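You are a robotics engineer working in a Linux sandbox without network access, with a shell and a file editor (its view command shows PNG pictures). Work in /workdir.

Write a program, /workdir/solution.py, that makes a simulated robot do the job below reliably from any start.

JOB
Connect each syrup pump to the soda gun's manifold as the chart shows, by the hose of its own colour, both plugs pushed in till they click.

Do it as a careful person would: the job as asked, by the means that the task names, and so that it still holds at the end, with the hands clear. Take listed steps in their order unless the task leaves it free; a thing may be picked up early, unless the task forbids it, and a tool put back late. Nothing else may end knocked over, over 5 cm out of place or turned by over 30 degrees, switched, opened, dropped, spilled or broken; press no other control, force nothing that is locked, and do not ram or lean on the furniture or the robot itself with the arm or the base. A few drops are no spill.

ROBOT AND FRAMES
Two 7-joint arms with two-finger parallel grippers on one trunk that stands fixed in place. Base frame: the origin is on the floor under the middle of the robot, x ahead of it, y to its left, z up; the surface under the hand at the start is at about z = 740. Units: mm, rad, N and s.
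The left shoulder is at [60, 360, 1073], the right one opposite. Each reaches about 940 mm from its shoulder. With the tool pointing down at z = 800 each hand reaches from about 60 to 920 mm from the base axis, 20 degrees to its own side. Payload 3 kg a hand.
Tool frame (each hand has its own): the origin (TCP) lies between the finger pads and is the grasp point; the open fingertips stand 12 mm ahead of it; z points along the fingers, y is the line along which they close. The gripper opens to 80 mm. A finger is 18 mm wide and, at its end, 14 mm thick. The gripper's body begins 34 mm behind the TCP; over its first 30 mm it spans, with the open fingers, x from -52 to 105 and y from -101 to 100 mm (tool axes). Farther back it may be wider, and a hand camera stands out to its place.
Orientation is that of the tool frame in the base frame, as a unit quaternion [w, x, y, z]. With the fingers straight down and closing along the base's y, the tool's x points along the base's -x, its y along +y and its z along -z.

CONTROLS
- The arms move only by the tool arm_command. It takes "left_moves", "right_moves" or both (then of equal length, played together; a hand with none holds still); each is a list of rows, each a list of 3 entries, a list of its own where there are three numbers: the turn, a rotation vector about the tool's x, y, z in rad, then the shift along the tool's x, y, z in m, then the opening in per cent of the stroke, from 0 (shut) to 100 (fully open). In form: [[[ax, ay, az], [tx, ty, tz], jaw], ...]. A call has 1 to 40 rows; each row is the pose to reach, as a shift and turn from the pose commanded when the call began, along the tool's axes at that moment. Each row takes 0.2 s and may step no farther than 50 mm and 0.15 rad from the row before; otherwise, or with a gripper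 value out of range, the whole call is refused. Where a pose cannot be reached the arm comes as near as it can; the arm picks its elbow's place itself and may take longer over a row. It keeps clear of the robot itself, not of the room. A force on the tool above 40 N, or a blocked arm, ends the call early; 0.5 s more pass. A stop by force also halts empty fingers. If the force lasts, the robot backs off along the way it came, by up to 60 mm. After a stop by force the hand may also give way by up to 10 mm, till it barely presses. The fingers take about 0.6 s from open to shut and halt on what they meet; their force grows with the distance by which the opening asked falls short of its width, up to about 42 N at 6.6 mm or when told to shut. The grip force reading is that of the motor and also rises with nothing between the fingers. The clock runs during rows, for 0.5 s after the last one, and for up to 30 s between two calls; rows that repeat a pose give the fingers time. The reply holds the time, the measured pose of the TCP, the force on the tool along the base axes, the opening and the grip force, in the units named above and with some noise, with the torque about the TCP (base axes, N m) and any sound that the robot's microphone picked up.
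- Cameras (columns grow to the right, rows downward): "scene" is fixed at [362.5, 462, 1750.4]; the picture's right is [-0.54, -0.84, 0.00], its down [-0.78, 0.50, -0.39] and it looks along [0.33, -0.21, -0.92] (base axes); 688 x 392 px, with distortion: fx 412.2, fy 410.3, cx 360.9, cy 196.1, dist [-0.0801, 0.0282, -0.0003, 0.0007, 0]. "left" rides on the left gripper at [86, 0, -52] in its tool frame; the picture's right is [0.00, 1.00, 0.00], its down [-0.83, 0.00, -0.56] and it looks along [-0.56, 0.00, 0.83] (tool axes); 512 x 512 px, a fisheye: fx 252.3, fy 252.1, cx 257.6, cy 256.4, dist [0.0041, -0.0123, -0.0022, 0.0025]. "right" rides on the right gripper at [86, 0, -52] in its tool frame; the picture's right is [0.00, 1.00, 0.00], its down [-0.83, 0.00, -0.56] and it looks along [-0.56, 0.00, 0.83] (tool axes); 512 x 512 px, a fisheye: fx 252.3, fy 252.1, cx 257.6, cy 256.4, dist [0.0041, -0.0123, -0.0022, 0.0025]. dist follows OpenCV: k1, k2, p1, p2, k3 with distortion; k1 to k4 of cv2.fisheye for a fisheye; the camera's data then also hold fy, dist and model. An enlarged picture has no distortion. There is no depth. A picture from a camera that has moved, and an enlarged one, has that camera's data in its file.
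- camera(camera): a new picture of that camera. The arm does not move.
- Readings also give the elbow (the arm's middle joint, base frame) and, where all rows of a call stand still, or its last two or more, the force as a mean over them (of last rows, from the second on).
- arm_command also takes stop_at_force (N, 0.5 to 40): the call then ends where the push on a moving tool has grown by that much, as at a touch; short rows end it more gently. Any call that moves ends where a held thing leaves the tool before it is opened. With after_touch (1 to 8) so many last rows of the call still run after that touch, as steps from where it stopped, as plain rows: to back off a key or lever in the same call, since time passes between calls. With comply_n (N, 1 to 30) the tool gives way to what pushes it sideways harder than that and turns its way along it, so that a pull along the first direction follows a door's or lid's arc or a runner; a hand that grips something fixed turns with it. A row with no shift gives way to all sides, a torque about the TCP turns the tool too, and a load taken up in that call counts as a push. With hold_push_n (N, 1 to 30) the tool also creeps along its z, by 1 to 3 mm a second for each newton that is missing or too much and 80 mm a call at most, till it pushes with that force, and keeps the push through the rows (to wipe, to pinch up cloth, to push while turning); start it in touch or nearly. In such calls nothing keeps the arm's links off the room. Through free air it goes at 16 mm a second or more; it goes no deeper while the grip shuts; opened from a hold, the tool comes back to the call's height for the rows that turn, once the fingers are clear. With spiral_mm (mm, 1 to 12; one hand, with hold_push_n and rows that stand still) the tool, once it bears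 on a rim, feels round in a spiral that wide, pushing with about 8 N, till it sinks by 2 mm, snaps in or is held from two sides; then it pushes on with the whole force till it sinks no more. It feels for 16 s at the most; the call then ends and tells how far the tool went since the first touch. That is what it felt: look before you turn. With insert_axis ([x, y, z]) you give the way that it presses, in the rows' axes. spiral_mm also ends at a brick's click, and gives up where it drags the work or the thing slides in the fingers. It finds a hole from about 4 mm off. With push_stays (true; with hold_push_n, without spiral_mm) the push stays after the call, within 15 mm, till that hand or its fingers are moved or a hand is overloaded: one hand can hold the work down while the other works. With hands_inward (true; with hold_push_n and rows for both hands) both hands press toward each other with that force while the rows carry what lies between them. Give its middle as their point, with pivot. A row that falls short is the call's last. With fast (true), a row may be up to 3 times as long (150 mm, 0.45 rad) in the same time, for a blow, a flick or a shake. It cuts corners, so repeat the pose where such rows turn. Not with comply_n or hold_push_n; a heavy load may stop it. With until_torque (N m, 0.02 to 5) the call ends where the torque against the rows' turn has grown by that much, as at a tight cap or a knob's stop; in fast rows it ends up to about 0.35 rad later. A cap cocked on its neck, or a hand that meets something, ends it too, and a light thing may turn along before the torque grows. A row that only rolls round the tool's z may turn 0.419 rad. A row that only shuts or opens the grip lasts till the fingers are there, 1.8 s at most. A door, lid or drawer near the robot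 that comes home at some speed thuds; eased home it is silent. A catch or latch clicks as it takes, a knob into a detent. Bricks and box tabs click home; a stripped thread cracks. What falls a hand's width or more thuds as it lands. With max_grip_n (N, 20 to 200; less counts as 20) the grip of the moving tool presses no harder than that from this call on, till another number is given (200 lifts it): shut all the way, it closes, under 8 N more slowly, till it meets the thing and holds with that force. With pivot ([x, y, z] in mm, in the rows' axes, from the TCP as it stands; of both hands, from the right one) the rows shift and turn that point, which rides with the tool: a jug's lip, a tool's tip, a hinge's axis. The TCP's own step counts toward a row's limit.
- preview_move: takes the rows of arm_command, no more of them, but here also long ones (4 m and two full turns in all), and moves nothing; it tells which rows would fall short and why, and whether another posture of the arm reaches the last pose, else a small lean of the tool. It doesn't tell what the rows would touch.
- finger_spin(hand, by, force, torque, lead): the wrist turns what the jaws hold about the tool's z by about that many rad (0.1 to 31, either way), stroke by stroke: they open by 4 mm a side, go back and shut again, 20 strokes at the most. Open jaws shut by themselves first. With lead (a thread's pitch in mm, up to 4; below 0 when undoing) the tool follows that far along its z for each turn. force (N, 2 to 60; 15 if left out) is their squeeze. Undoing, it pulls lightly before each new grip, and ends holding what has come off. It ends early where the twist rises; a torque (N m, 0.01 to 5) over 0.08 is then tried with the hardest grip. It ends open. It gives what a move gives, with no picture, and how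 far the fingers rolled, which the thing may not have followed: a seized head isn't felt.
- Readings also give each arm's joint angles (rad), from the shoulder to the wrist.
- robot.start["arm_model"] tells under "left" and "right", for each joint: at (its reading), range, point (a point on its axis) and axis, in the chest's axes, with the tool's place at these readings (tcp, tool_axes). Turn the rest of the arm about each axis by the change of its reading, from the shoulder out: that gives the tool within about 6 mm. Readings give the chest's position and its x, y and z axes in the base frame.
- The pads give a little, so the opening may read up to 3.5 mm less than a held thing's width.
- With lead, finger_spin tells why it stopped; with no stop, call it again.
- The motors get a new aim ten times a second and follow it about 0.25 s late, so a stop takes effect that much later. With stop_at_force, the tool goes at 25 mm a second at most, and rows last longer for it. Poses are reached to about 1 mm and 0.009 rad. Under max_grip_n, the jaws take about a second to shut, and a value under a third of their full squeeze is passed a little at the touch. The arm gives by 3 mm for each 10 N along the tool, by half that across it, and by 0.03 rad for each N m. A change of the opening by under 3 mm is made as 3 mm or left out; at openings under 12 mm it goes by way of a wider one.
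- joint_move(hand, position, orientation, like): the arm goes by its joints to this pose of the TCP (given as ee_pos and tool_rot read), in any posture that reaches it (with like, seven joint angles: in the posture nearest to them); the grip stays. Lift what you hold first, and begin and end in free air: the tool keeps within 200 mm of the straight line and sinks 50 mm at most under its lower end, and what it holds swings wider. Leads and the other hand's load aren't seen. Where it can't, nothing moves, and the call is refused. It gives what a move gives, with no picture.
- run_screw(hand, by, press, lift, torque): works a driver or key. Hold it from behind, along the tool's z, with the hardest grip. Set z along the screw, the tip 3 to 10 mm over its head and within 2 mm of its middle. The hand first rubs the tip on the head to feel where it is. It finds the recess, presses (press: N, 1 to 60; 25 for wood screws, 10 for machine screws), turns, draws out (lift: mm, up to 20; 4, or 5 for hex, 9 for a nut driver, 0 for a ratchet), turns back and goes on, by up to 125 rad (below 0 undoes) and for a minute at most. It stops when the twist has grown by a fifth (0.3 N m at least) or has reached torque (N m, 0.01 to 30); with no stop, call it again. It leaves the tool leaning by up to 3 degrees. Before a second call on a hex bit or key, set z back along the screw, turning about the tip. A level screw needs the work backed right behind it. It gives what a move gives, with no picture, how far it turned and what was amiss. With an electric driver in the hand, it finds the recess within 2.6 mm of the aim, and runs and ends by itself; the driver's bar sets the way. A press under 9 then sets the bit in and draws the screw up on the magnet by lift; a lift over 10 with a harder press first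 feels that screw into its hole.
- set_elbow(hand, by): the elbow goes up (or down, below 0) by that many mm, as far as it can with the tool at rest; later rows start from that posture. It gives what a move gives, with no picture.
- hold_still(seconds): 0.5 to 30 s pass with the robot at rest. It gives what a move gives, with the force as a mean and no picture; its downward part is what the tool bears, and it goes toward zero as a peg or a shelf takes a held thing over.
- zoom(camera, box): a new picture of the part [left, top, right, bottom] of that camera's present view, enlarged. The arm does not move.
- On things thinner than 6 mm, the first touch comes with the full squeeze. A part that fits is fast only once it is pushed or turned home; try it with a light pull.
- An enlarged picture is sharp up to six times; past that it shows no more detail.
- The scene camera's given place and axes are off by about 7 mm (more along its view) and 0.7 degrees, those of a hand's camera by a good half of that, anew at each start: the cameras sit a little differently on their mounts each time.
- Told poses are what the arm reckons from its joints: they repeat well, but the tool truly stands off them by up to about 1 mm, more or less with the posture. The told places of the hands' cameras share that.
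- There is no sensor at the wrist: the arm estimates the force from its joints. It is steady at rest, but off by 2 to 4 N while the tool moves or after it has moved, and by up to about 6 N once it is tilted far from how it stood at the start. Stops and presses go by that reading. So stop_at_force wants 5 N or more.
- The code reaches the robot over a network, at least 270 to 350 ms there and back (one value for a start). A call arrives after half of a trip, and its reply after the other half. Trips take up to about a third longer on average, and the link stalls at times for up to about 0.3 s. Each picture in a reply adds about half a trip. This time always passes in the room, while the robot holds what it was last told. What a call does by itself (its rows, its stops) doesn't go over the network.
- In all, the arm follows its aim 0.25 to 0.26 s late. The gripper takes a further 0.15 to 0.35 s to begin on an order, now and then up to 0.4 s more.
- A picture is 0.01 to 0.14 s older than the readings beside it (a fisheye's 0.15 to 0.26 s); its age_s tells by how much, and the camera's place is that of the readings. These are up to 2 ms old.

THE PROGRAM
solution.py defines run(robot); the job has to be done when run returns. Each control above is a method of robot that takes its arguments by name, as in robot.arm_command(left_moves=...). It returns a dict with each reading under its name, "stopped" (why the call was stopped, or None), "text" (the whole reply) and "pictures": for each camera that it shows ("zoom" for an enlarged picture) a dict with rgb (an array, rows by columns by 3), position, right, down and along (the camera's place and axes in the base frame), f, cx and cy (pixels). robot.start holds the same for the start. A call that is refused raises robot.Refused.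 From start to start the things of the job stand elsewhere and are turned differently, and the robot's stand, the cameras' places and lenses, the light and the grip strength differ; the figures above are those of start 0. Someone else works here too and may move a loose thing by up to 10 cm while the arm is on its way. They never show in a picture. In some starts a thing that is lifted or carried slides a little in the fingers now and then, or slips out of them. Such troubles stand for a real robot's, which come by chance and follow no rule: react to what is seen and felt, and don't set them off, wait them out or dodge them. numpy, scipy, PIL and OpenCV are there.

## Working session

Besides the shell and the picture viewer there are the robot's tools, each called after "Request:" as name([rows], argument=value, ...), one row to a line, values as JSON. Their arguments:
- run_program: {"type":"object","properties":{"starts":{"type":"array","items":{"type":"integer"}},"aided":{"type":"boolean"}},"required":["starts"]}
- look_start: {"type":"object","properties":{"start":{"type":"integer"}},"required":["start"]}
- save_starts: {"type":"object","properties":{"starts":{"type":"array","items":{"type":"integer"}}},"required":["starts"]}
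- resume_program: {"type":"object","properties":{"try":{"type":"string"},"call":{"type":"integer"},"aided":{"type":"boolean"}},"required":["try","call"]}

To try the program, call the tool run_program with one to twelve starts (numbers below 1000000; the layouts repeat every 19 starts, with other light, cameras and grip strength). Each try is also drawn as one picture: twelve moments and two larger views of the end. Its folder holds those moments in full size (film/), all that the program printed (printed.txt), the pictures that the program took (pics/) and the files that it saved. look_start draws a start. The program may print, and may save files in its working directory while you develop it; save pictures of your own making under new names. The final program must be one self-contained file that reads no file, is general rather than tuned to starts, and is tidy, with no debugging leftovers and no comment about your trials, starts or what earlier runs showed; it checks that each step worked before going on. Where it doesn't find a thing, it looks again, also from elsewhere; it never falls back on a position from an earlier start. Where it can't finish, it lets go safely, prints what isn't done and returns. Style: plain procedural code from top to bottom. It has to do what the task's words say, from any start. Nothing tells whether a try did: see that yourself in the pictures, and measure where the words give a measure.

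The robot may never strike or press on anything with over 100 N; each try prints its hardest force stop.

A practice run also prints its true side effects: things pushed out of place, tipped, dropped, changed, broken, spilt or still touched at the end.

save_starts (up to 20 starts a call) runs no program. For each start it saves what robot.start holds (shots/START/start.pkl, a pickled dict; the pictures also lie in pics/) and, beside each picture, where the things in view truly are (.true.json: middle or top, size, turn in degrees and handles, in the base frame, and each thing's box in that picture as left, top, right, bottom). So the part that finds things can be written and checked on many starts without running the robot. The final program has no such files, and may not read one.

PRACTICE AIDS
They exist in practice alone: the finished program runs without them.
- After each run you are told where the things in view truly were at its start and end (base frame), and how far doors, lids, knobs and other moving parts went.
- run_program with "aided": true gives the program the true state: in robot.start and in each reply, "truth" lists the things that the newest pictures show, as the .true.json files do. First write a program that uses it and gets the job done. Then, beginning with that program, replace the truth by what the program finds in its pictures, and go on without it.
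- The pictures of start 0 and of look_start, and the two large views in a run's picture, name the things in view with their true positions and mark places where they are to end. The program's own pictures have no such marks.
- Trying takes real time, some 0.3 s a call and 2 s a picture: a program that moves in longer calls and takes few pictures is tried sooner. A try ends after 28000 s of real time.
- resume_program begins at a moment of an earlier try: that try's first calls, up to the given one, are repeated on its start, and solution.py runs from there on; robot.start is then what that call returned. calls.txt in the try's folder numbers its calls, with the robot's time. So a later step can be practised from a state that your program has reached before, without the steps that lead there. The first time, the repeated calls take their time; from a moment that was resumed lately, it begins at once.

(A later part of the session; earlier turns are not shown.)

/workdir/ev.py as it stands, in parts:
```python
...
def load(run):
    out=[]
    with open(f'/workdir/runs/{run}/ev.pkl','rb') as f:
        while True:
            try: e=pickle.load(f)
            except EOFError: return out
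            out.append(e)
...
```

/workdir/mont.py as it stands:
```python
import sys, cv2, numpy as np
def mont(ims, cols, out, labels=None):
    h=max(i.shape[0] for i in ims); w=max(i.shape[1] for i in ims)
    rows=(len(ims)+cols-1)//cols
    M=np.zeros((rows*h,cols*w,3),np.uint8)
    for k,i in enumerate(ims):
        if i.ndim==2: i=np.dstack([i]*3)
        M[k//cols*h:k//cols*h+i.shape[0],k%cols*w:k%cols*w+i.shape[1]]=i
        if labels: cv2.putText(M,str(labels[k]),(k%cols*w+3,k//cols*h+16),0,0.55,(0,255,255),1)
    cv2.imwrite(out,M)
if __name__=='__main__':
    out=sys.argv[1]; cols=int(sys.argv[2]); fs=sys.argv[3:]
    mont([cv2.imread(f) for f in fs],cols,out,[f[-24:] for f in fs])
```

```bash
cd /workdir && cat ev.py u9.py u10.py sub.py build.sh sl2.sh st.sh; ls runs; ls runs/012 | head -30
```

```text
import pickle, numpy as np
OFF={0:(0,0),1:(0,0),2:(-50,-50),3:(0,-50),4:(-100,0),5:(0,0),6:(-100,-50),7:(-50,50),8:(-100,-50),9:(-150,50),10:(-50,-50),11:(-100,0),12:(0,0),13:(0,-50),14:(-100,0),15:(-50,-50),16:(-100,50),17:(-50,0),18:(-50,-50)}
def load(run):
    out=[]
    with open(f'/workdir/runs/{run}/ev.pkl','rb') as f:
        while True:
            try: e=pickle.load(f)
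            except EOFError: return out
            out.append(e)
def fl(v): return dict(v,rgb=v['rgb'].astype(np.float32))
def off(run): return np.array(OFF[int(run.split('start')[1])%19]+(0,),float)
def mkjob(e):
    import prog as P
    job=dict(e['state'],now=e['now'],steps=[])
    if 'xs' in job:
        xs,ys=job['xs'],job['ys']
        job['boxes']=np.zeros((len(xs),len(ys)),bool)
        for x,y,_,sp in job['rows']: job['boxes'][np.ix_(xs>x-3,abs(ys-y)<2.5*sp+7)]=True
        job['counter']=(xs>job['front'])[:,None]&(xs<job['face']+25)[:,None]&(ys<job['wall']-5)&~job['boxes']
    return job
import sys; from u3 import *
def pl(job,p): return f"{p['colour'][0]}{p['side']}({P.depth(job,p['at']):.0f},{p['at'][1]:.0f},{p['yaw']:.0f})"
def show(job,st): return f"{st[0].__name__} {pl(job,st[1])} "+' '.join(pl(job,x) if isinstance(x,dict) else str(np.round(x[0] if isinstance(x,tuple) and len(x)==2 else x).astype(int).tolist()) for x in st[3])
if __name__=='__main__':
    ims=[];lab=[]
    for spec in sys.argv[1:]:
        run,ids=spec.split(':'); E=load(run); S=surveys(E)
        for k in eval(ids+','):
            job,V,sc=scene_of(E,S[k]); t=time.time()
            print(run,k,' '.join(pl(job,p) for p in sc['plugs']))
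            for st in P.islice(P.possible_steps(job,sc),4): print('    ',show(job,st))
            print('    t',round(time.time()-t,1))
            ims.append(draw(job,V,sc)[:400]); lab.append(f'{run[4:]} {k}')
    mont(ims,2,'v/a.png',lab)
import sys; from u3 import *
# plain top views before the given steps
def step_surveys(run,E):
    import re
    S=surveys(E); ns=[E[p[1]]['n'] for p in S]; out={}; last=0
    for l in open(f'runs/{run}/log.txt'):
        m=re.match(r'\s+(\d+) (arm_c|joint)',l)
        if m: last=int(m.group(1))
        if l.startswith('STEP'): out[int(l.split()[1])]=S[max(i for i,n in enumerate(ns) if n<=last+1)]
    out[len(out)+1]=S[-1]
    return out
if __name__=='__main__':
    ims=[];lab=[]
    for spec in sys.argv[1:]:
        run,ids=spec.split(':'); E=load(run); S=step_surveys(run,E)
        for k in eval(ids+','):
            job=mkjob(E[S[k][1]]); V=[P.remounted(fl(E[i]['view']),job['mount']) for i in S[k]]
            im=P.top_view(job,V,3.5)[::-1,::-1,::-1][20:390,55:815]; im=(255*(im/np.percentile(im,99.5)).clip(0,1)**.8).astype(np.uint8)
            ims.append(cv2.resize(im,None,fx=.66,fy=.66,interpolation=cv2.INTER_AREA)); lab.append(f'{run[9:]} before {k}')
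    mont(ims,4,'v/a.png',lab)
def sub(f,a,b):
    f='/workdir/src/'+f+'.py'
    s=open(f).read(); assert s.count(a)==1,(f,a,s.count(a)); open(f,'w').write(s.replace(a,b))
def subfn(f,name,new):
    import re
    f='/workdir/src/'+f+'.py'
    s=open(f).read(); i=s.index('def '+name+'(')
    m=re.search(r'\n\n\n(?=\S)',s[i:]); j=i+m.start() if m else len(s)
    open(f,'w').write(s[:i]+new.strip('\n')+(s[j:] if m else '\n'))
#!/bin/bash
cd /workdir
python3 - "$1" <<'P'
import sys
parts=[open(f'src/{n}.py').read().strip('\n') for n in ('a_head','b_sockets','c_table','d_plan','e_act')]
s='\n\n\n'.join(parts)+'\n'
open('prog.py','w').write(s)
open('solution.py','w').write(s if sys.argv[1]=='final' else s+open('src/z_dev.py').read())
P
python3 -m pyflakes prog.py 2>/dev/null; python3 -c "import prog"; wc -l prog.py
#!/bin/bash
# steps with only the plugs that changed
python3 - "$@" <<'P'
import re,sys
run=sys.argv[1]; lo=int(sys.argv[2]) if len(sys.argv)>2 else 0; hi=int(sys.argv[3]) if len(sys.argv)>3 else 99
prev={};step=0;line='';first=True
for l in open(f'/workdir/runs/{run}/log.txt'):
    l=l.rstrip()
    if l.startswith('SCENE'):
        cur={m[0]:tuple(map(int,m[1:])) for m in re.findall(r'([a-z]\d)\((-?\d+),(-?\d+),(-?\d+),',l)}
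        full=first and step>=lo
        ch=[f"{k}{v}".replace(' ','') for k,v in cur.items() if full or k not in prev or max(abs(a-b) for a,b in zip(v,prev[k]))>4]+[f'-{k}' for k in prev if k not in cur]
        if full: first=False
        if ch: line+=' > '+' '.join(ch)
        prev=cur
    elif l.startswith('STEP'):
        if lo<=step<=hi: print(line)
        step=int(l.split()[1]); line=re.sub(r'\.0\b|, (?=\S)',lambda m:'' if m.group()[0]=='.' else ',',re.sub(r',[01]\.\d\d\)',')',l[5:])).replace("'",'').replace(' []','')
    elif 'FAILED' in l: line+=' FAILED'
    elif 'offset None' in l: line+=' nogrip'
    elif 'push False' in l: line+=' nopush'
    elif re.search('leant|its limit|blocked|left the|heard: (?!snap)',l): line+=' !'+re.search(r'^\s+(\d+)',l).group(1)+':'+re.search(r'leant|limit at \d+|blocked|left the|heard: \w+',l).group()
if lo<=step<=hi: print(line)
P
#!/bin/bash
# calls of one step
awk -v s="STEP $2 " 'index($0,s)==1{p=1} p{print} p&&/=> /{exit}' runs/$1/log.txt | sed -E 's/ \| \[.*//; s/stopped in (row [0-9]+): touch/\1/; s/the left tool went since the first touch/went/' | cut -c1-${3:-250}
002_start0
003_start7
004_start3
005_start3
006_start1
007_start0
007_start10
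007_start13
007_start15
007_start18
007_start2
007_start4
007_start6
007_start8
007_start9
008_start3
009_start3
010_start3
011_start0
011_start1
011_start10
011_start14
011_start18
011_start2
011_start4
011_start6
011_start9
012_start100
012_start101
012_start102
012_start103
012_start104
012_start105
012_start106
012_start107
012_start108
012_start110
012_start111
012_start112ls: cannot access 'runs/012': No such file or directory
```

```bash
cd /workdir && cat u3.py && for s in 102 107 108 110 112; do echo "== $s"; ./sl2.sh 012_start$s 0 14 | cut -c1-230; done
```

```text
import sys; from ev import *; import prog as P, time, cv2, resource
from mont import mont
def surveys(E):
    ix=[i for i,e in enumerate(E) if 'overview' in e['who']]
    return [(ix[k],ix[k+1]) for k in range(2,len(ix)-1,2)]
def scene_of(E,pair):
    job=mkjob(E[pair[1]]); V=[P.remounted(fl(E[i]['view']),job['mount']) for i in pair]
    return job,V,P.read_counter(job,V)
def draw(job,V,sc):
    im=P.top_view(job,V,3.5)[:,:,::-1].clip(0,255).astype(np.uint8).copy()
    H=np.max(list(sc['hoses'].values()),0)
    for M,c in ((sc['fixed']>0,(255,0,255)),(H>0,(255,255,0))):
        cs,_=cv2.findContours(M.astype(np.uint8),cv2.RETR_LIST,cv2.CHAIN_APPROX_NONE); cv2.drawContours(im,cs,-1,c,1)
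    for p in sc['plugs']:
        a=P.cell(job,p['at']); b=P.cell(job,p['at']+40*P.heading(p['yaw']))
        cv2.line(im,(int(a[1]),int(a[0])),(int(b[1]),int(b[0])),(0,0,0),1)
    return im[::-1,::-1].copy()
if __name__=='__main__':
    E=load(sys.argv[1]); S=surveys(E); ims=[]; ids=eval(sys.argv[2]); print(len(S))
    for k in ids:
        t=time.time(); job,V,sc=scene_of(E,S[k]); 
        print(k,' '.join(f"{p['colour'][0]}{p['side']}({P.depth(job,p['at']):.0f},{p['at'][1]:.0f},{p['yaw']:.0f},{p['score']:.2f})" for p in sc['plugs']),round(time.time()-t,1))
        ims.append(draw(job,V,sc)[:400])
    mont(ims,2,'v/a.png',list(ids))
== 102
 > r0(139,573,90) r1(140,71,-90) y0(289,517,92) y1(289,14,-91) g0(63,538,90) g1(68,36,-90) b0(275,608,94) b1(243,108,-88) w0(198,592,91) w1(184,90,-89)
1 shift w1(184,90,-88) [[0,0,0,0],w1(210,50,-95)] > w0(195,554,89) w1(210,52,-92)
2 shift r0(139,573,91) [[0,0,0,0],r0(170,573,99)] > r0(169,574,97)
3 shift r1(140,74,-91) [[0,0,0,0],r1(170,14,-97)] > r0(163,515,94) r1(170,14,-97)
4 rake g0(63,537,89) [[683,490,756.3],[622.2,490,756.3]] > g0(129,535,101)
5 shift g1(68,39,-91) [[0,0,0,0],g1(206,-21,-118)] > g0(116,467,88) g1(206,-22,-114)
6 connect g0(116,467,88) > g1(194,53,-93) w0(196,582,91) w1(210,81,-88) -g0
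7 slide w0(196,582,91) [[532,464,753.4],[0.8,30,0]] > g1(190,69,-92) w0(204,614,94) w1(210,112,-93)
8 shift g1(190,69,-92) [[0,0,0,6.5],g1(224,54,-100)] > r1(177,15,-97) g1(225,90,-93) w1(197,112,-87)
9 connect r0(163,516,92) > r1(168,162,-82) -r0
10 connect r1(168,162,-82) FAILED > g1(225,102,-90)
11 connect y1(288,15,-92) > -y0 -y1
12 connect b0(274,608,92) FAILED > b1(254,108,-89)
13 connect w0(204,614,94) > g1(239,79,-106) w1(196,3,-82) -w0
14 shift r1(169,164,-81) [[0,0,0,0],r1(168,149,-82)] > r1(169,152,-85)
== 107
 > r0(38,494,79) r1(132,1,-98) y0(283,423,88) y1(304,-79,-91) g0(118,558,105) g1(72,64,-96) b0(249,443,90) b1(246,-58,-91) w0(191,466,90) w1(195,-36,-91)
1 shift w0(191,466,89) [[0,0,0,0],w0(244,506,100)] > w0(244,507,100) w1(192,8,-86)
2 shift w1(192,8,-86) [[0,0,0,0],w1(210,8,-91)] > w1(209,9,-90)
3 rake g0(117,557,105) [[697.8,500,756.3],[620.6,500,756.3]] > g0(197,545,116) g1(64,72,-91)
4 shift r1(132,1,-98) [[0,0,0,0],r1(170,-19,-106)] > r0(44,467,78) r1(170,-19,-106)
5 rake r0(44,467,78) [[742.2,424,756.3],[637.1,424,756.3]] > r0(161,470,100) g0(197,553,100) g1(60,72,-80)
6 rake g1(60,72,-80) [[729.4,114,756.3],[666.2,114,756.3]] > g0(200,561,103) g1(120,70,-93)
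7 connect g0(200,561,103) > g1(129,31,-67) -g0
8 slide r0(159,471,102) [[644,292,753.4],[1.6,80,0]] > r0(150,553,98) r1(160,54,-97) g1(134,68,-63)
9 slide r1(160,54,-97) [[629.2,172,753.4],[-0.6,-30,-0]] > r0(146,525,91) r1(184,27,-110) g1(153,36,-73)
10 slide r1(184,27,-110) [[628,152,753.4],[-2.9,-37.9,-0]] > r0(147,486,91) r1(189,-10,-107) g1(167,11,-86)
11 connect r0(147,486,91) FAILED > r0(145,489,86) r1(187,-8,-84) g1(173,21,-82)
12 connect y1(303,-79,-91) > y0(329,532,100) -y1
13 connect y0(329,532,100) > -y0
14 connect b1(246,-58,-90) > b0(256,425,94) -b1
== 108
 > r0(135,473,94) r1(146,-28,-87) y0(283,400,89) y1(287,-103,-91) g0(97,455,97) g1(35,-43,-83) b0(271,486,93) b1(245,-15,-87) w0(202,425,105) w1(76,-60,-72)
1 shift r1(145,-28,-86) [[0,0,0,0],r1(210,-68,-100)] > r0(134,426,87) r1(210,-68,-100) w0(201,423,99)
2 shift r0(134,426,87) [[0,0,0,0],r0(194,486,101)] > r0(194,486,100) r1(195,-11,-99)
3 shift r1(195,-11,-99) [[0,0,0,0],r1(210,-71,-100)] > r0(182,427,92) r1(209,-72,-99)
4 shift w1(77,-61,-71) [[-12,0,7,0],w1(170,-101,-94)] nogrip FAILED
5 rake w1(77,-60,-69) [[702,-18,755.7],[619.9,-18,755.7]] > w0(206,432,98) w1(170,-67,-95)
6 shift g0(97,455,96) [[0,-12,0,4.7],g0(130,455,105)] > g0(132,455,104) g1(36,-36,-85)
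7 shift g1(36,-36,-85) [[-12,0,7,0],g1(130,-36,-109)] nogrip FAILED
8 rake g1(36,-37,-83) [[743.6,74,755.7],[662.4,74,755.7]] > g0(131,460,101) g1(113,-38,-82)
9 shift g1(113,-38,-82) [[0,0,0,0],g1(130,-98,-86)] > g0(125,403,88) g1(130,-98,-86)
10 connect g1(130,-98,-86) FAILED
11 connect g0(121,402,87) > g1(137,-32,-75) -g0
12 shift g1(137,-32,-75) [[-12,0,-7,4.6],g1(164,-17,-81)] > g1(162,-19,-79)
13 shift g1(162,-19,-79) [[0,0,0,0],g1(180,-19,-84)] > r1(214,-73,-99) g1(181,-15,-82) w1(157,-67,-87)
14 shift r1(214,-73,-99) [[0,0,0,0],r1(229,-73,-103)] > r1(229,-74,-101) g1(194,-18,-86)
== 110
 > r0(27,373,78) r1(198,-96,-113) y0(284,397,87) y1(304,-106,-93) g0(131,425,89) g1(106,-75,-81) b0(220,462,88) b1(242,-38,-93) w0(175,483,88) w1(195,-20,-93)
1 shift b0(220,462,88) [[0,0,0,0],b0(250,462,95)] > b0(251,463,97)
2 shift w0(175,483,88) [[0,0,0,0],w0(210,483,97)] > w0(211,483,97)
3 shift g0(131,425,87) [[0,0,0,0],g0(170,445,97)] > g0(170,445,97) g1(107,-52,-83)
4 shift g1(107,-52,-83) [[0,0,0,0],g1(248,-112,-112)] > r0(25,364,59) r1(198,-101,-99) g0(160,370,91) g1(248,-111,-113) w1(194,-18,-99)
5 rake r0(25,364,59) [[692.6,301,756.1],[596.7,301,756.1]] > r0(141,394,89)
6 connect r1(198,-102,-99) > r0(127,462,72) g0(151,430,74) g1(219,-62,-105) w1(193,-16,-94) -r1
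7 shift r0(127,462,72) [[0,0,7,0],r0(296,462,114)] > r0(293,464,110) y0(286,396,92) g0(171,450,90) g1(212,-49,-100)
8 connect r0(293,464,110) > g0(165,476,110) g1(207,-11,-109) w1(186,-12,-90) -r0
9 slide g1(207,-11,-109) [[573,155,753.2],[-8.5,-99.6,-0]] > g1(235,-104,-114) w0(209,483,93) w1(181,-18,-79) -g0
10 connect b1(242,-37,-92) > b0(256,377,94) -b1
11 shift b0(256,377,94) [[20,12,-7,4.9],b0(248,362,93)] > b0(248,363,92)
12 connect b0(248,363,92) > -b0
13 connect w0(210,484,93) > w1(160,-82,-66) -w0
14 connect w1(160,-82,-65) > g0(91,398,67) g1(260,-70,-102) -w1
== 112
 > r0(130,502,89) r1(140,0,-91) y0(263,520,86) y1(292,18,-94) g0(74,491,87) g1(99,-11,-91) b0(225,447,88) b1(250,-53,-94) w0(197,537,89) w1(205,35,-90)
1 shift r0(130,502,88) [[0,0,0,0],r0(170,502,99)] > r0(169,503,100)
2 shift r1(141,4,-91) [[0,0,0,0],r1(170,-16,-98)] > r0(164,482,94) r1(169,-18,-95)
3 rake g0(74,491,86) [[670,445,756.7],[618.6,445,756.7]] > g0(127,490,98)
4 shift g1(99,-10,-92) [[0,0,0,0],g1(130,-50,-99)] > g0(119,449,94) g1(128,-51,-96)
5 connect g0(119,449,94) > g1(137,19,-74) -g0
6 slide r0(164,482,94) [[571.8,393,753.8],[0.7,80,0]] > r0(169,561,98) r1(166,61,-92) g1(143,56,-72)
7 slide r1(166,61,-92) [[575,209,753.8],[0.3,-48,-0]] > r0(162,513,95) r1(168,13,-96) g1(148,21,-77)
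8 slide r1(168,13,-96) [[584.6,193,753.8],[-0.5,-38,-0]] > r0(155,475,92) r1(177,-24,-100) g1(154,17,-75)
9 shift r1(177,-24,-100) [[0,0,0,0],r1(194,-24,-104)] > r1(192,-25,-103) g1(157,23,-80)
10 slide r0(154,472,93) [[579,401,753.8],[7.5,99.7,0]] > r0(146,571,92) r1(177,70,-95) g1(157,50,-79)
11 connect r0(146,571,92) > r1(200,102,-93) g1(171,59,-75) w0(199,519,90) w1(225,18,-98) -r0
12 connect g1(171,59,-75) > r1(199,110,-94) -g1
13 shift r1(199,110,-94) [[0,0,0,6.5],r1(176,110,-87)] > r1(174,108,-87)
14 connect r1(174,108,-87) > -r1
```

```bash
cd /workdir && python3 u10.py 012_start100:1 012_start101:1 012_start102:1 012_start103:1 012_start104:1 012_start105:1 012_start106:1 012_start107:1 012_start108:1 012_start110:1 012_start111:1 012_start112:1
```

```text
(no output)
```

View /workdir/v/a.png

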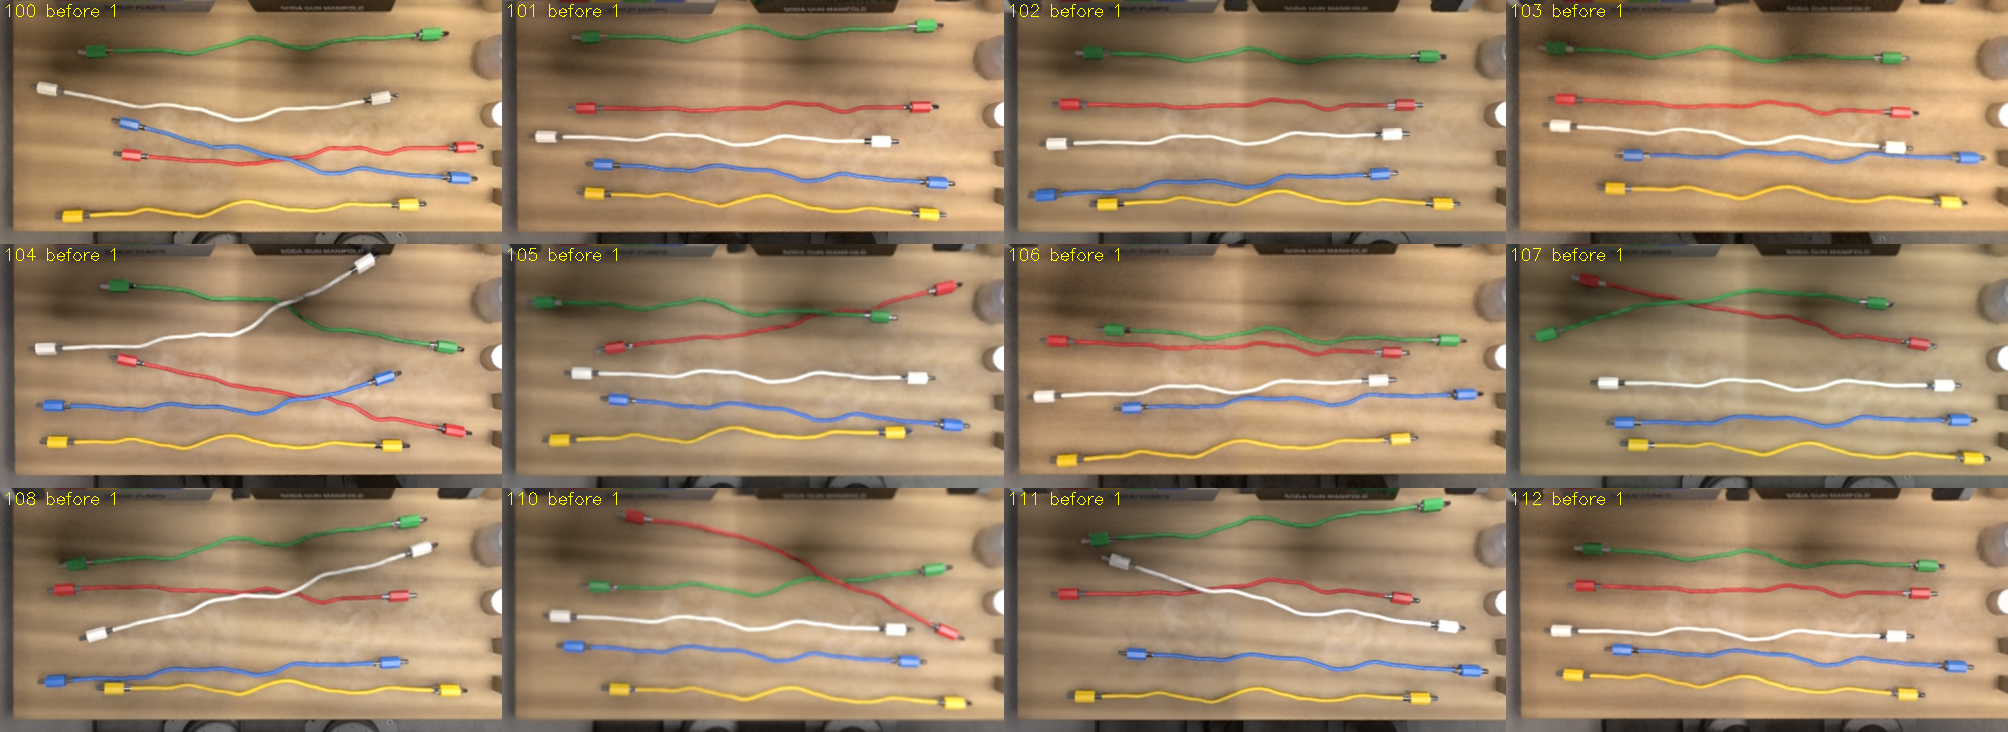

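```bash
cd /workdir && ./sl2.sh 012_start107 14 26 | cut -c1-200; grep -n "leant" runs/012_start107/log.txt | head -3 | cut -c1-400; ./st.sh 012_start107 13 200
```

```text
14 connect b1(246,-58,-90) > r0(145,489,86) r1(186,-8,-83) g1(173,21,-82) b0(256,425,94) w0(243,508,99) w1(210,8,-88) -b1
15 connect w0(243,508,99) > b0(262,401,89) w1(215,-53,-86) -w0
16 shift g1(172,21,-82) [[20,0,-7,6.8],g1(256,21,-104)] > g1(258,24,-108)
17 connect b0(262,402,88) > -b0
18 connect w1(216,-52,-87) > -g1 -w1
19 shift r0(145,489,80) [[20,0,0,5.2],r0(164,489,85)] > r0(164,490,85)
20 connect r0(164,490,84) > r1(197,103,-87) -r0 > g1(336,118,-132)
21 connect r1(197,102,-87) > -r1 -g1 > g1(330,153,-164)
22 connect g1(330,153,-164) !443:leant !444:leant nogrip FAILED !446:leant > g1(334,154,-151)
23 shift g1(334,154,-151) [[0,0,0,0],g1(300,154,-146)] nogrip FAILED > -g1 > g1(334,154,-155)
24 connect g1(334,154,-155) nogrip FAILED > -g1 > g1(330,152,-163)
25 shift g1(330,152,-163) [[0,0,0,0],g1(300,152,-159)] nogrip FAILED > g1(334,154,-155)
26 connect g1(334,154,-155) nogrip FAILED > -g1 > g1(330,153,-164)
461:   443 joint  t 995.1 [408.0, 132.5, 901.5] F [1.6, 2.5, 0.5] o 80.0 elb 530 ['the left forearm leant on something, up to 24 N', 'stopped: the arm was blocked (forearm on something outside)'] | [-0.89, 1.1, 1.47, 2.24, -0.72, 1.47, -1.43]
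462:   444 arm_c  t 996.3 [415.0, 135.3, 890.0] F [1.4, 1.3, 2.0] o 34.2 elb 536 ['the left forearm leant on something, up to 21 N', 'stopped in row 3: the arm was blocked (forearm on something outside)'] | [-0.9, 1.12, 1.46, 2.25, -0.78, 1.43, -1.49]
466:   446 arm_c  t 998.4 [449.3, 135.5, 931.5] F [-0.2, 1.2, -0.9] o 34.0 elb 525 ['the left forearm leant on something, up to 8 N'] | [-0.88, 1.09, 1.51, 2.13, -0.71, 1.53, -1.54]
STEP 13 connect y0(329,532,100,0.91) []
   242 joint  t 542.3 [450.8, 419.3, 930.3] F [-0.4, -0.3, -0.8] o 80.0 elb 144 
   243 arm_c  t 544.1 [451.1, 527.9, 835.5] F [0.2, 0.0, 0.1] o 25.0 elb 217 
   hover y0(329,530,100,0.64) [-0.1, -2.1, 0.0]
   245 arm_c [12] t 547.8 [451.2, 526.5, 776.1] F [-0.4, -0.4, 0.9] o 25.0 elb 234 
   246 arm_c [8] t 550.6 [450.3, 526.1, 756.3] F [-0.1, 1.4, 0.0] o 25.0 elb 243 
   247 arm_c  t 552.0 [450.3, 526.1, 756.3] F [0.0, 1.3, 0.3] o 15.8 elb 243 
   offset [-0.9, -0.0, 8.2]
   248 arm_c  t 558.0 [736.9, 462.7, 796.1] F [-1.0, 1.0, -0.6] o 15.8 elb 393 
   250 arm_c [10] t 561.7 [755.3, 463.6, 797.1] F [1.7, 0.0, -0.5] o 15.8 elb 392 ['row 12']
   251 arm_c [6] t 569.6 [756.0, 464.5, 799.3] F [-0.8, 1.1, 0.6] o 15.8 elb 391 ['went: [0.8, 0.9, 2.3]', 'stopped in row 2: it sank and bears again, or is held from two sides']
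   252 arm_c [28] t 572.1 [761.1, 464.2, 798.1] F [0.3, 0.9, -0.9] o 15.8 elb 390 ['heard: snap', 'row 9']
   push True gap 0.1
   253 arm_c  t 573.7 [761.4, 465.0, 798.9] F [0.3, -0.9, 0.7] o 23.8 elb 390 
   254 arm_c  t 576.3 [691.9, 464.9, 919.0] F [-0.5, 1.5, 1.1] o 23.8 elb 381 
  => OK
```

```bash
cd /workdir && ./st.sh 012_start102 10 330; ./st.sh 012_start102 6 330 | tail -9
```

```text
STEP 10 connect r1(168,162,-82,0.86) []
   201 joint  t 424.5 [561.2, 165.7, 930.5] F [0.0, -0.8, 0.9] o 79.7 elb 236 
   202 arm_c  t 426.7 [561.7, 166.5, 835.5] F [1.5, -1.3, 1.2] o 24.8 elb 181 
   hover r1(168,162,-82,0.91) [-0.1, -0.2, 0.0]
   204 arm_c [12] t 430.4 [561.3, 165.6, 775.4] F [-1.3, -3.2, 3.5] o 24.8 elb 157 
   205 arm_c [8] t 433.1 [561.4, 165.3, 756.3] F [1.4, -3.7, 2.8] o 24.8 elb 152 
   206 arm_c  t 434.7 [561.5, 165.3, 756.7] F [0.5, -2.0, 1.4] o 15.5 elb 152 
   offset [-0.4, -0.0, 8.4]
   207 arm_c  t 439.9 [687.8, 226.0, 797.2] F [-1.1, -2.5, 0.7] o 15.5 elb 120 
   209 arm_c [10] t 443.9 [707.3, 225.9, 798.1] F [2.0, -1.9, -0.5] o 15.5 elb 124 ['row 13']
   210 arm_c [6] t 461.3 [708.8, 225.5, 799.3] F [-10.5, -1.9, 0.3] o 15.5 elb 133 ['went: [1.3, -0.3, 1.1]']
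   211 arm_c  t 465.9 [563.7, 165.0, 843.1] F [0.0, -1.2, 1.3] o 15.5 elb 205 
   212 arm_c  t 466.9 [560.9, 164.3, 842.9] F [1.5, -1.0, 0.1] o 15.5 elb 205 
   213 arm_c  t 468.5 [561.8, 165.6, 780.8] F [-0.1, -2.9, 2.9] o 15.5 elb 178 
   214 arm_c [12] t 469.6 [561.7, 165.4, 776.5] F [-0.1, -2.5, 3.5] o 15.5 elb 177 
   215 arm_c [8] t 472.2 [561.3, 165.9, 759.0] F [-0.5, 0.3, 6.7] o 15.5 elb 172 
   216 arm_c  t 474.2 [561.3, 166.0, 759.0] F [1.3, -1.2, 2.1] o 25.7 elb 172 
   217 arm_c  t 475.4 [560.9, 165.7, 827.5] F [1.9, -1.8, 0.1] o 25.7 elb 202 
  => FAILED
   offset [-1.1, 0.0, 7.9]
   136 arm_c  t 272.4 [687.9, 470.6, 796.5] F [-0.1, -2.7, 2.3] o 15.8 elb 381 
   138 arm_c [10] t 276.1 [706.2, 470.5, 797.2] F [-0.6, -1.6, 0.1] o 15.5 elb 377 ['row 12']
   139 arm_c [6] t 285.2 [707.2, 470.7, 798.6] F [-2.1, -2.5, 0.2] o 15.5 elb 372 ['went: [1.0, 0.2, 1.1]', 'stopped in row 2: it sank and bears again, or is held from two sides']
   140 arm_c [28] t 287.7 [712.1, 470.7, 798.2] F [-5.7, 0.0, 2.4] o 15.5 elb 371 ['heard: snap', 'row 8']
   push True gap -0.5
   141 arm_c  t 289.8 [712.1, 470.7, 798.2] F [-1.2, 0.3, 1.6] o 23.6 elb 371 
   142 arm_c  t 291.6 [642.4, 470.8, 917.6] F [0.1, -0.7, 0.3] o 23.6 elb 366 
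  => OK
```

```bash
cd /workdir && for r in runs/011* runs/012* runs/007*; do echo -n "${r:5}: "; grep -E "heard: snap" $r/log.txt | awk '{print $3}' | sort | uniq -c | tr '\n' ' '; echo -n " | no-snap 35: "; grep -E "arm_c \[3[5-9]\]" $r/log.txt | grep -vc snap; done; sed -n 1,200p runs/012_start100/log.txt | grep -m1 -B1 -A1 "snap" | cut -c1-200; python3 - <<'E'
from ev import *
E=load('012_start100'); print(E[40]['now']['text'][-600:])
E
```

```text
011_start0:      10 [28]  | no-snap 35: 0
011_start1:      10 [28]  | no-snap 35: 0
011_start10:       6 [28]       2 [36]  | no-snap 35: 1
011_start14:      10 [28]  | no-snap 35: 1
011_start18:      10 [28]  | no-snap 35: 2
011_start2:       9 [28]       1 [36]  | no-snap 35: 1
011_start4:      10 [28]  | no-snap 35: 0
011_start6:       2 [28]  | no-snap 35: 0
011_start9:       8 [28]       1 [36]  | no-snap 35: 0
012_start100:      10 [28]  | no-snap 35: 0
012_start101:       7 [28]       3 [35]  | no-snap 35: 0
012_start102:       9 [28]  | no-snap 35: 0
012_start103:       9 [28]       1 [35]  | no-snap 35: 0
012_start104:      10 [28]  | no-snap 35: 0
012_start105:       9 [28]       1 [35]  | no-snap 35: 0
012_start106:       9 [28]       1 [35]  | no-snap 35: 1
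012_start107:       9 [28]  | no-snap 35: 0
012_start108:       8 [28]  | no-snap 35: 0
012_start110:       9 [28]       1 [35]  | no-snap 35: 16
012_start111:       7 [28]       3 [35]  | no-snap 35: 0
012_start112:       8 [28]  | no-snap 35: 0
007_start0:  | no-snap 35: 0
007_start10:  | no-snap 35: 0
007_start13:  | no-snap 35: 0
007_start15:  | no-snap 35: 0
007_start18:  | no-snap 35: 0
007_start2:  | no-snap 35: 0
007_start4:  | no-snap 35: 0
007_start6:  | no-snap 35: 0
007_start8:  | no-snap 35: 0
007_start9:  | no-snap 35: 0
   157 arm_c [6] t 331.8 [759.9, 95.5, 797.8] F [0.3, -0.7, 0.2] o 15.6 elb 171 ['the left tool went since the first touch: [1.0, 0.4, 0.8]', 'stopped in row 2: it sank and bears again, or is held fro
   158 arm_c [28] t 334.1 [764.2, 94.9, 797.2] F [-3.2, 0.7, 0.6] o 15.6 elb 172 ['heard: snap', 'stopped in row 8: touch'] | [0.79, 0.98, -0.49, 1.52, 0.53, 0.48, 0.08]
   push True gap -2.9
eft_finger_force: 0.1
left_joint angles: [0.62, 0.56, -0.15, 1.96, 0.735, 0.616, -1.765]
left_elbow: [259.9, 232.0, 1296.9]
right_ee_pos: [399.4, -419.5, 1080.5]
right_tool_rot: [0.001, -0.001, 1.0, 0.0]
right_contact_force: [-0.9, -0.1, 0.4]
right_torque: [-0.13, -0.06, 0.1]
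right_opening: 80.1
right_finger_force: 0.0
right_joint angles: [0.11, -0.675, -0.257, 2.655, -0.175, 1.15, -0.023]
right_elbow: [-71.9, -396.2, 1369.0]
left joints allow a turn about the tool's z of: [2.967, -4.014]
chest position: [-0.0, 0.1, 1073.0]
chest axes: [[1.0, 0.0, 0.0], [0.0, 1.0, -0.0001], [0.0, 0.0001, 1.0]]grep: runs/007_start0/log.txt: No such file or directory
grep: runs/007_start0/log.txt: No such file or directory
grep: runs/007_start10/log.txt: No such file or directory
grep: runs/007_start10/log.txt: No such file or directory
grep: runs/007_start13/log.txt: No such file or directory
grep: runs/007_start13/log.txt: No such file or directory
grep: runs/007_start15/log.txt: No such file or directory
grep: runs/007_start15/log.txt: No such file or directory
grep: runs/007_start18/log.txt: No such file or directory
grep: runs/007_start18/log.txt: No such file or directory
grep: runs/007_start2/log.txt: No such file or directory
grep: runs/007_start2/log.txt: No such file or directory
grep: runs/007_start4/log.txt: No such file or directory
grep: runs/007_start4/log.txt: No such file or directory
grep: runs/007_start6/log.txt: No such file or directory
grep: runs/007_start6/log.txt: No such file or directory
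grep: runs/007_start8/log.txt: No such file or directory
grep: runs/007_start8/log.txt: No such file or directory
grep: runs/007_start9/log.txt: No such file or directory
grep: runs/007_start9/log.txt: No such file or directory
```

```bash
cd /workdir && ./sl2.sh 012_start110 14 38 | cut -c1-170; n=$(./sl2.sh 012_start110 14 38 | grep -m1 nopush | cut -d' ' -f1); ./st.sh 012_start110 $n 220 | tail -n +7 | head -24
```

```text
14 connect w1(160,-82,-65) > y0(285,395,89) y1(304,-106,-91) g0(91,398,67) g1(260,-70,-102) -w1
15 rake g0(91,398,67) [[634.6,355,756.1],[565.7,355,756.1]] > g0(89,391,63) g1(263,-76,-106)
16 shift g0(89,391,63) [[20,-12,-7,4.7],g0(176,391,85)] !368:limit at 53 !371:limit at 55 !372:limit at 54 !373:limit at 53 !375:limit at 59 > g0(80,370,128) -y1 -g1 > y1
17 rake g0(89,406,74) [[651.8,371,756.1],[576.9,371,756.1]] > g1(205,-79,-98)
18 shift g0(89,405,71) [[20,-12,-7,4.7],g0(176,425,93)] !402:heard: pop !416:limit at 41 nopush !421:limit at 41 nopush !426:limit at 41 nopush nopush !443:limit at 42 no
19 connect r0(251,470,82) FAILED > g0(152,434,78) g1(210,-62,-96)
20 shift r0(249,470,80) [[0,0,0,0],r0(264,470,85)] > r0(262,470,85)
21 connect r0(262,470,85) FAILED > g0(138,437,74) g1(206,-56,-93)
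22 shift r0(260,469,86) [[0,0,0,0],r0(260,484,86)] > r0(254,480,89)
23 shift r0(254,480,89) [[0,0,0,0],r0(232,480,82)] > r0(231,477,80)
24 connect r0(231,477,80) FAILED
25 shift r0(229,475,77) [[0,0,0,0],r0(244,475,81)] > r0(243,472,80)
26 connect y1(304,-106,-92) > y0(321,489,98) -y1
27 connect y0(321,489,98) nopush > -y0
28 connect g1(207,-56,-93) > g0(151,427,73) -g1
29 connect g0(151,427,73) > -g0
30 shift r0(239,471,78) [[0,0,0,0],r0(220,471,73)] > r0(222,470,73)
31 connect r0(222,470,73) FAILED
32 shift r0(221,467,71) [[0,0,0,0],r0(236,467,75)] > r0(237,465,75)
33 connect r0(237,465,75) FAILED > r0(236,460,76)
34 shift r0(236,460,76) [[0,0,0,0],r0(252,460,81)] > r0(252,457,80)
35 connect r0(252,457,80) FAILED
36 shift r0(253,453,78) [[0,0,0,0],r0(268,453,82)] > r0(268,450,83)
37 connect r0(268,450,83) FAILED
38 shift r0(267,448,81) [[0,0,0,0],r0(252,448,77)]
   400 arm_c  t 854.1 [634.0, 395.2, 760.1] F [-0.7, -0.9, 1.2] o 15.6 elb 261 
   offset [-6.2, 0.0, 14.6]
   401 arm_c  t 855.3 [633.9, 395.2, 781.5] F [-0.7, -1.4, -1.8] o 15.6 elb 259 
   402 arm_c  t 857.2 [552.7, 414.2, 786.7] F [-0.7, -0.9, 0.0] o 15.6 elb 207 ['heard: pop']
   403 arm_c [12] t 858.4 [554.3, 414.4, 779.6] F [-0.1, -1.3, 0.7] o 15.6 elb 209 
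   404 arm_c [8] t 861.0 [553.6, 414.0, 760.4] F [-0.4, 0.2, -0.3] o 15.6 elb 207 
   405 arm_c  t 862.7 [553.6, 413.9, 760.4] F [-0.9, -0.2, -0.4] o 25.7 elb 206 
   406 arm_c  t 863.9 [553.0, 413.2, 830.3] F [-0.4, -0.1, -0.3] o 25.7 elb 212 
  => OK
```

```bash
cd /workdir && grep -m1 ROWS runs/012_start110/log.txt; for n in 19 21 24 31 33; do ./st.sh 012_start110 $n 250 | grep -A4 offset | cut -c1-260; done
```

```text
ROWS [[728.7, 370.0, 790.0, 44.0], [729.4, 85.1, 789.7, 40.0]] mount [6.732, 0.611, 0.901, 0.009, -0.004, -0.002]
   offset [-1.1, 0.0, 7.7]
   539 arm_c  t 1129.9 [686.6, 456.8, 796.3] F [-0.5, -1.1, -0.3] o 16.1 elb 356 
   541 arm_c [10] t 1133.7 [704.1, 456.9, 796.3] F [-0.6, -0.4, -0.8] o 16.1 elb 356 ['row 12']
   542 arm_c [6] t 1151.1 [707.1, 456.5, 791.6] F [-9.5, -5.1, 6.3] o 15.8 elb 358 ['went: [2.7, -0.5, -4.8]']
   543 arm_c  t 1156.1 [480.3, 472.7, 841.5] F [-1.2, -1.2, 0.0] o 15.8 elb 236 
   offset [-1.2, 0.0, 7.5]
   580 arm_c  t 1229.6 [686.8, 456.8, 796.2] F [-1.1, -0.9, 0.5] o 16.1 elb 346 
   582 arm_c [10] t 1233.4 [705.0, 457.6, 796.5] F [-0.2, -1.6, -0.6] o 15.8 elb 346 ['row 12']
   583 arm_c [6] t 1250.8 [707.1, 463.7, 796.0] F [-7.1, -1.4, -3.5] o 15.8 elb 350 ['went: [2.2, 6.2, -0.2]']
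   584 arm_c  t 1256.2 [469.3, 468.8, 844.2] F [0.0, -2.1, 0.7] o 15.8 elb 209 
   offset [-1.0, 0.0, 8.6]
   640 arm_c  t 1367.6 [686.0, 455.9, 796.6] F [-1.6, 0.2, 1.0] o 16.3 elb 343 
   642 arm_c [10] t 1371.7 [705.3, 456.5, 796.5] F [-0.2, 0.4, 0.2] o 15.8 elb 342 ['row 14']
   643 arm_c [6] t 1389.2 [707.5, 456.0, 791.7] F [-12.5, -2.4, 2.0] o 15.8 elb 345 ['went: [2.1, -0.5, -4.8]']
   644 arm_c  t 1394.4 [501.5, 477.3, 842.7] F [-0.5, -0.4, -0.1] o 15.8 elb 217 
   offset [-0.6, 0.0, 7.3]
   781 arm_c  t 1702.5 [686.9, 456.5, 796.2] F [-1.1, -1.5, -0.1] o 16.1 elb 335 
   783 arm_c [10] t 1706.4 [704.2, 456.7, 795.7] F [-1.2, -2.2, -0.4] o 15.8 elb 334 ['row 13']
   784 arm_c [6] t 1723.8 [707.7, 461.3, 791.5] F [-8.0, -2.6, -0.2] o 15.6 elb 337 ['went: [2.8, 4.6, -4.3]']
   785 arm_c  t 1728.8 [509.6, 471.2, 842.6] F [-1.6, -2.1, -0.5] o 15.6 elb 222 
   offset [-0.7, 0.0, 7.9]
   822 arm_c  t 1800.7 [686.4, 456.0, 796.1] F [-1.4, -0.8, -0.7] o 15.8 elb 338 
   824 arm_c [10] t 1804.7 [705.6, 456.0, 795.8] F [-1.1, -1.6, -0.2] o 15.8 elb 337 ['row 13']
   825 arm_c [6] t 1822.2 [707.6, 451.9, 791.8] F [-8.6, -7.6, 4.9] o 15.8 elb 340 ['went: [1.9, -4.2, -3.9]']
   826 arm_c  t 1827.2 [494.4, 465.3, 841.7] F [-1.1, -1.2, 0.6] o 15.8 elb 209 
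```

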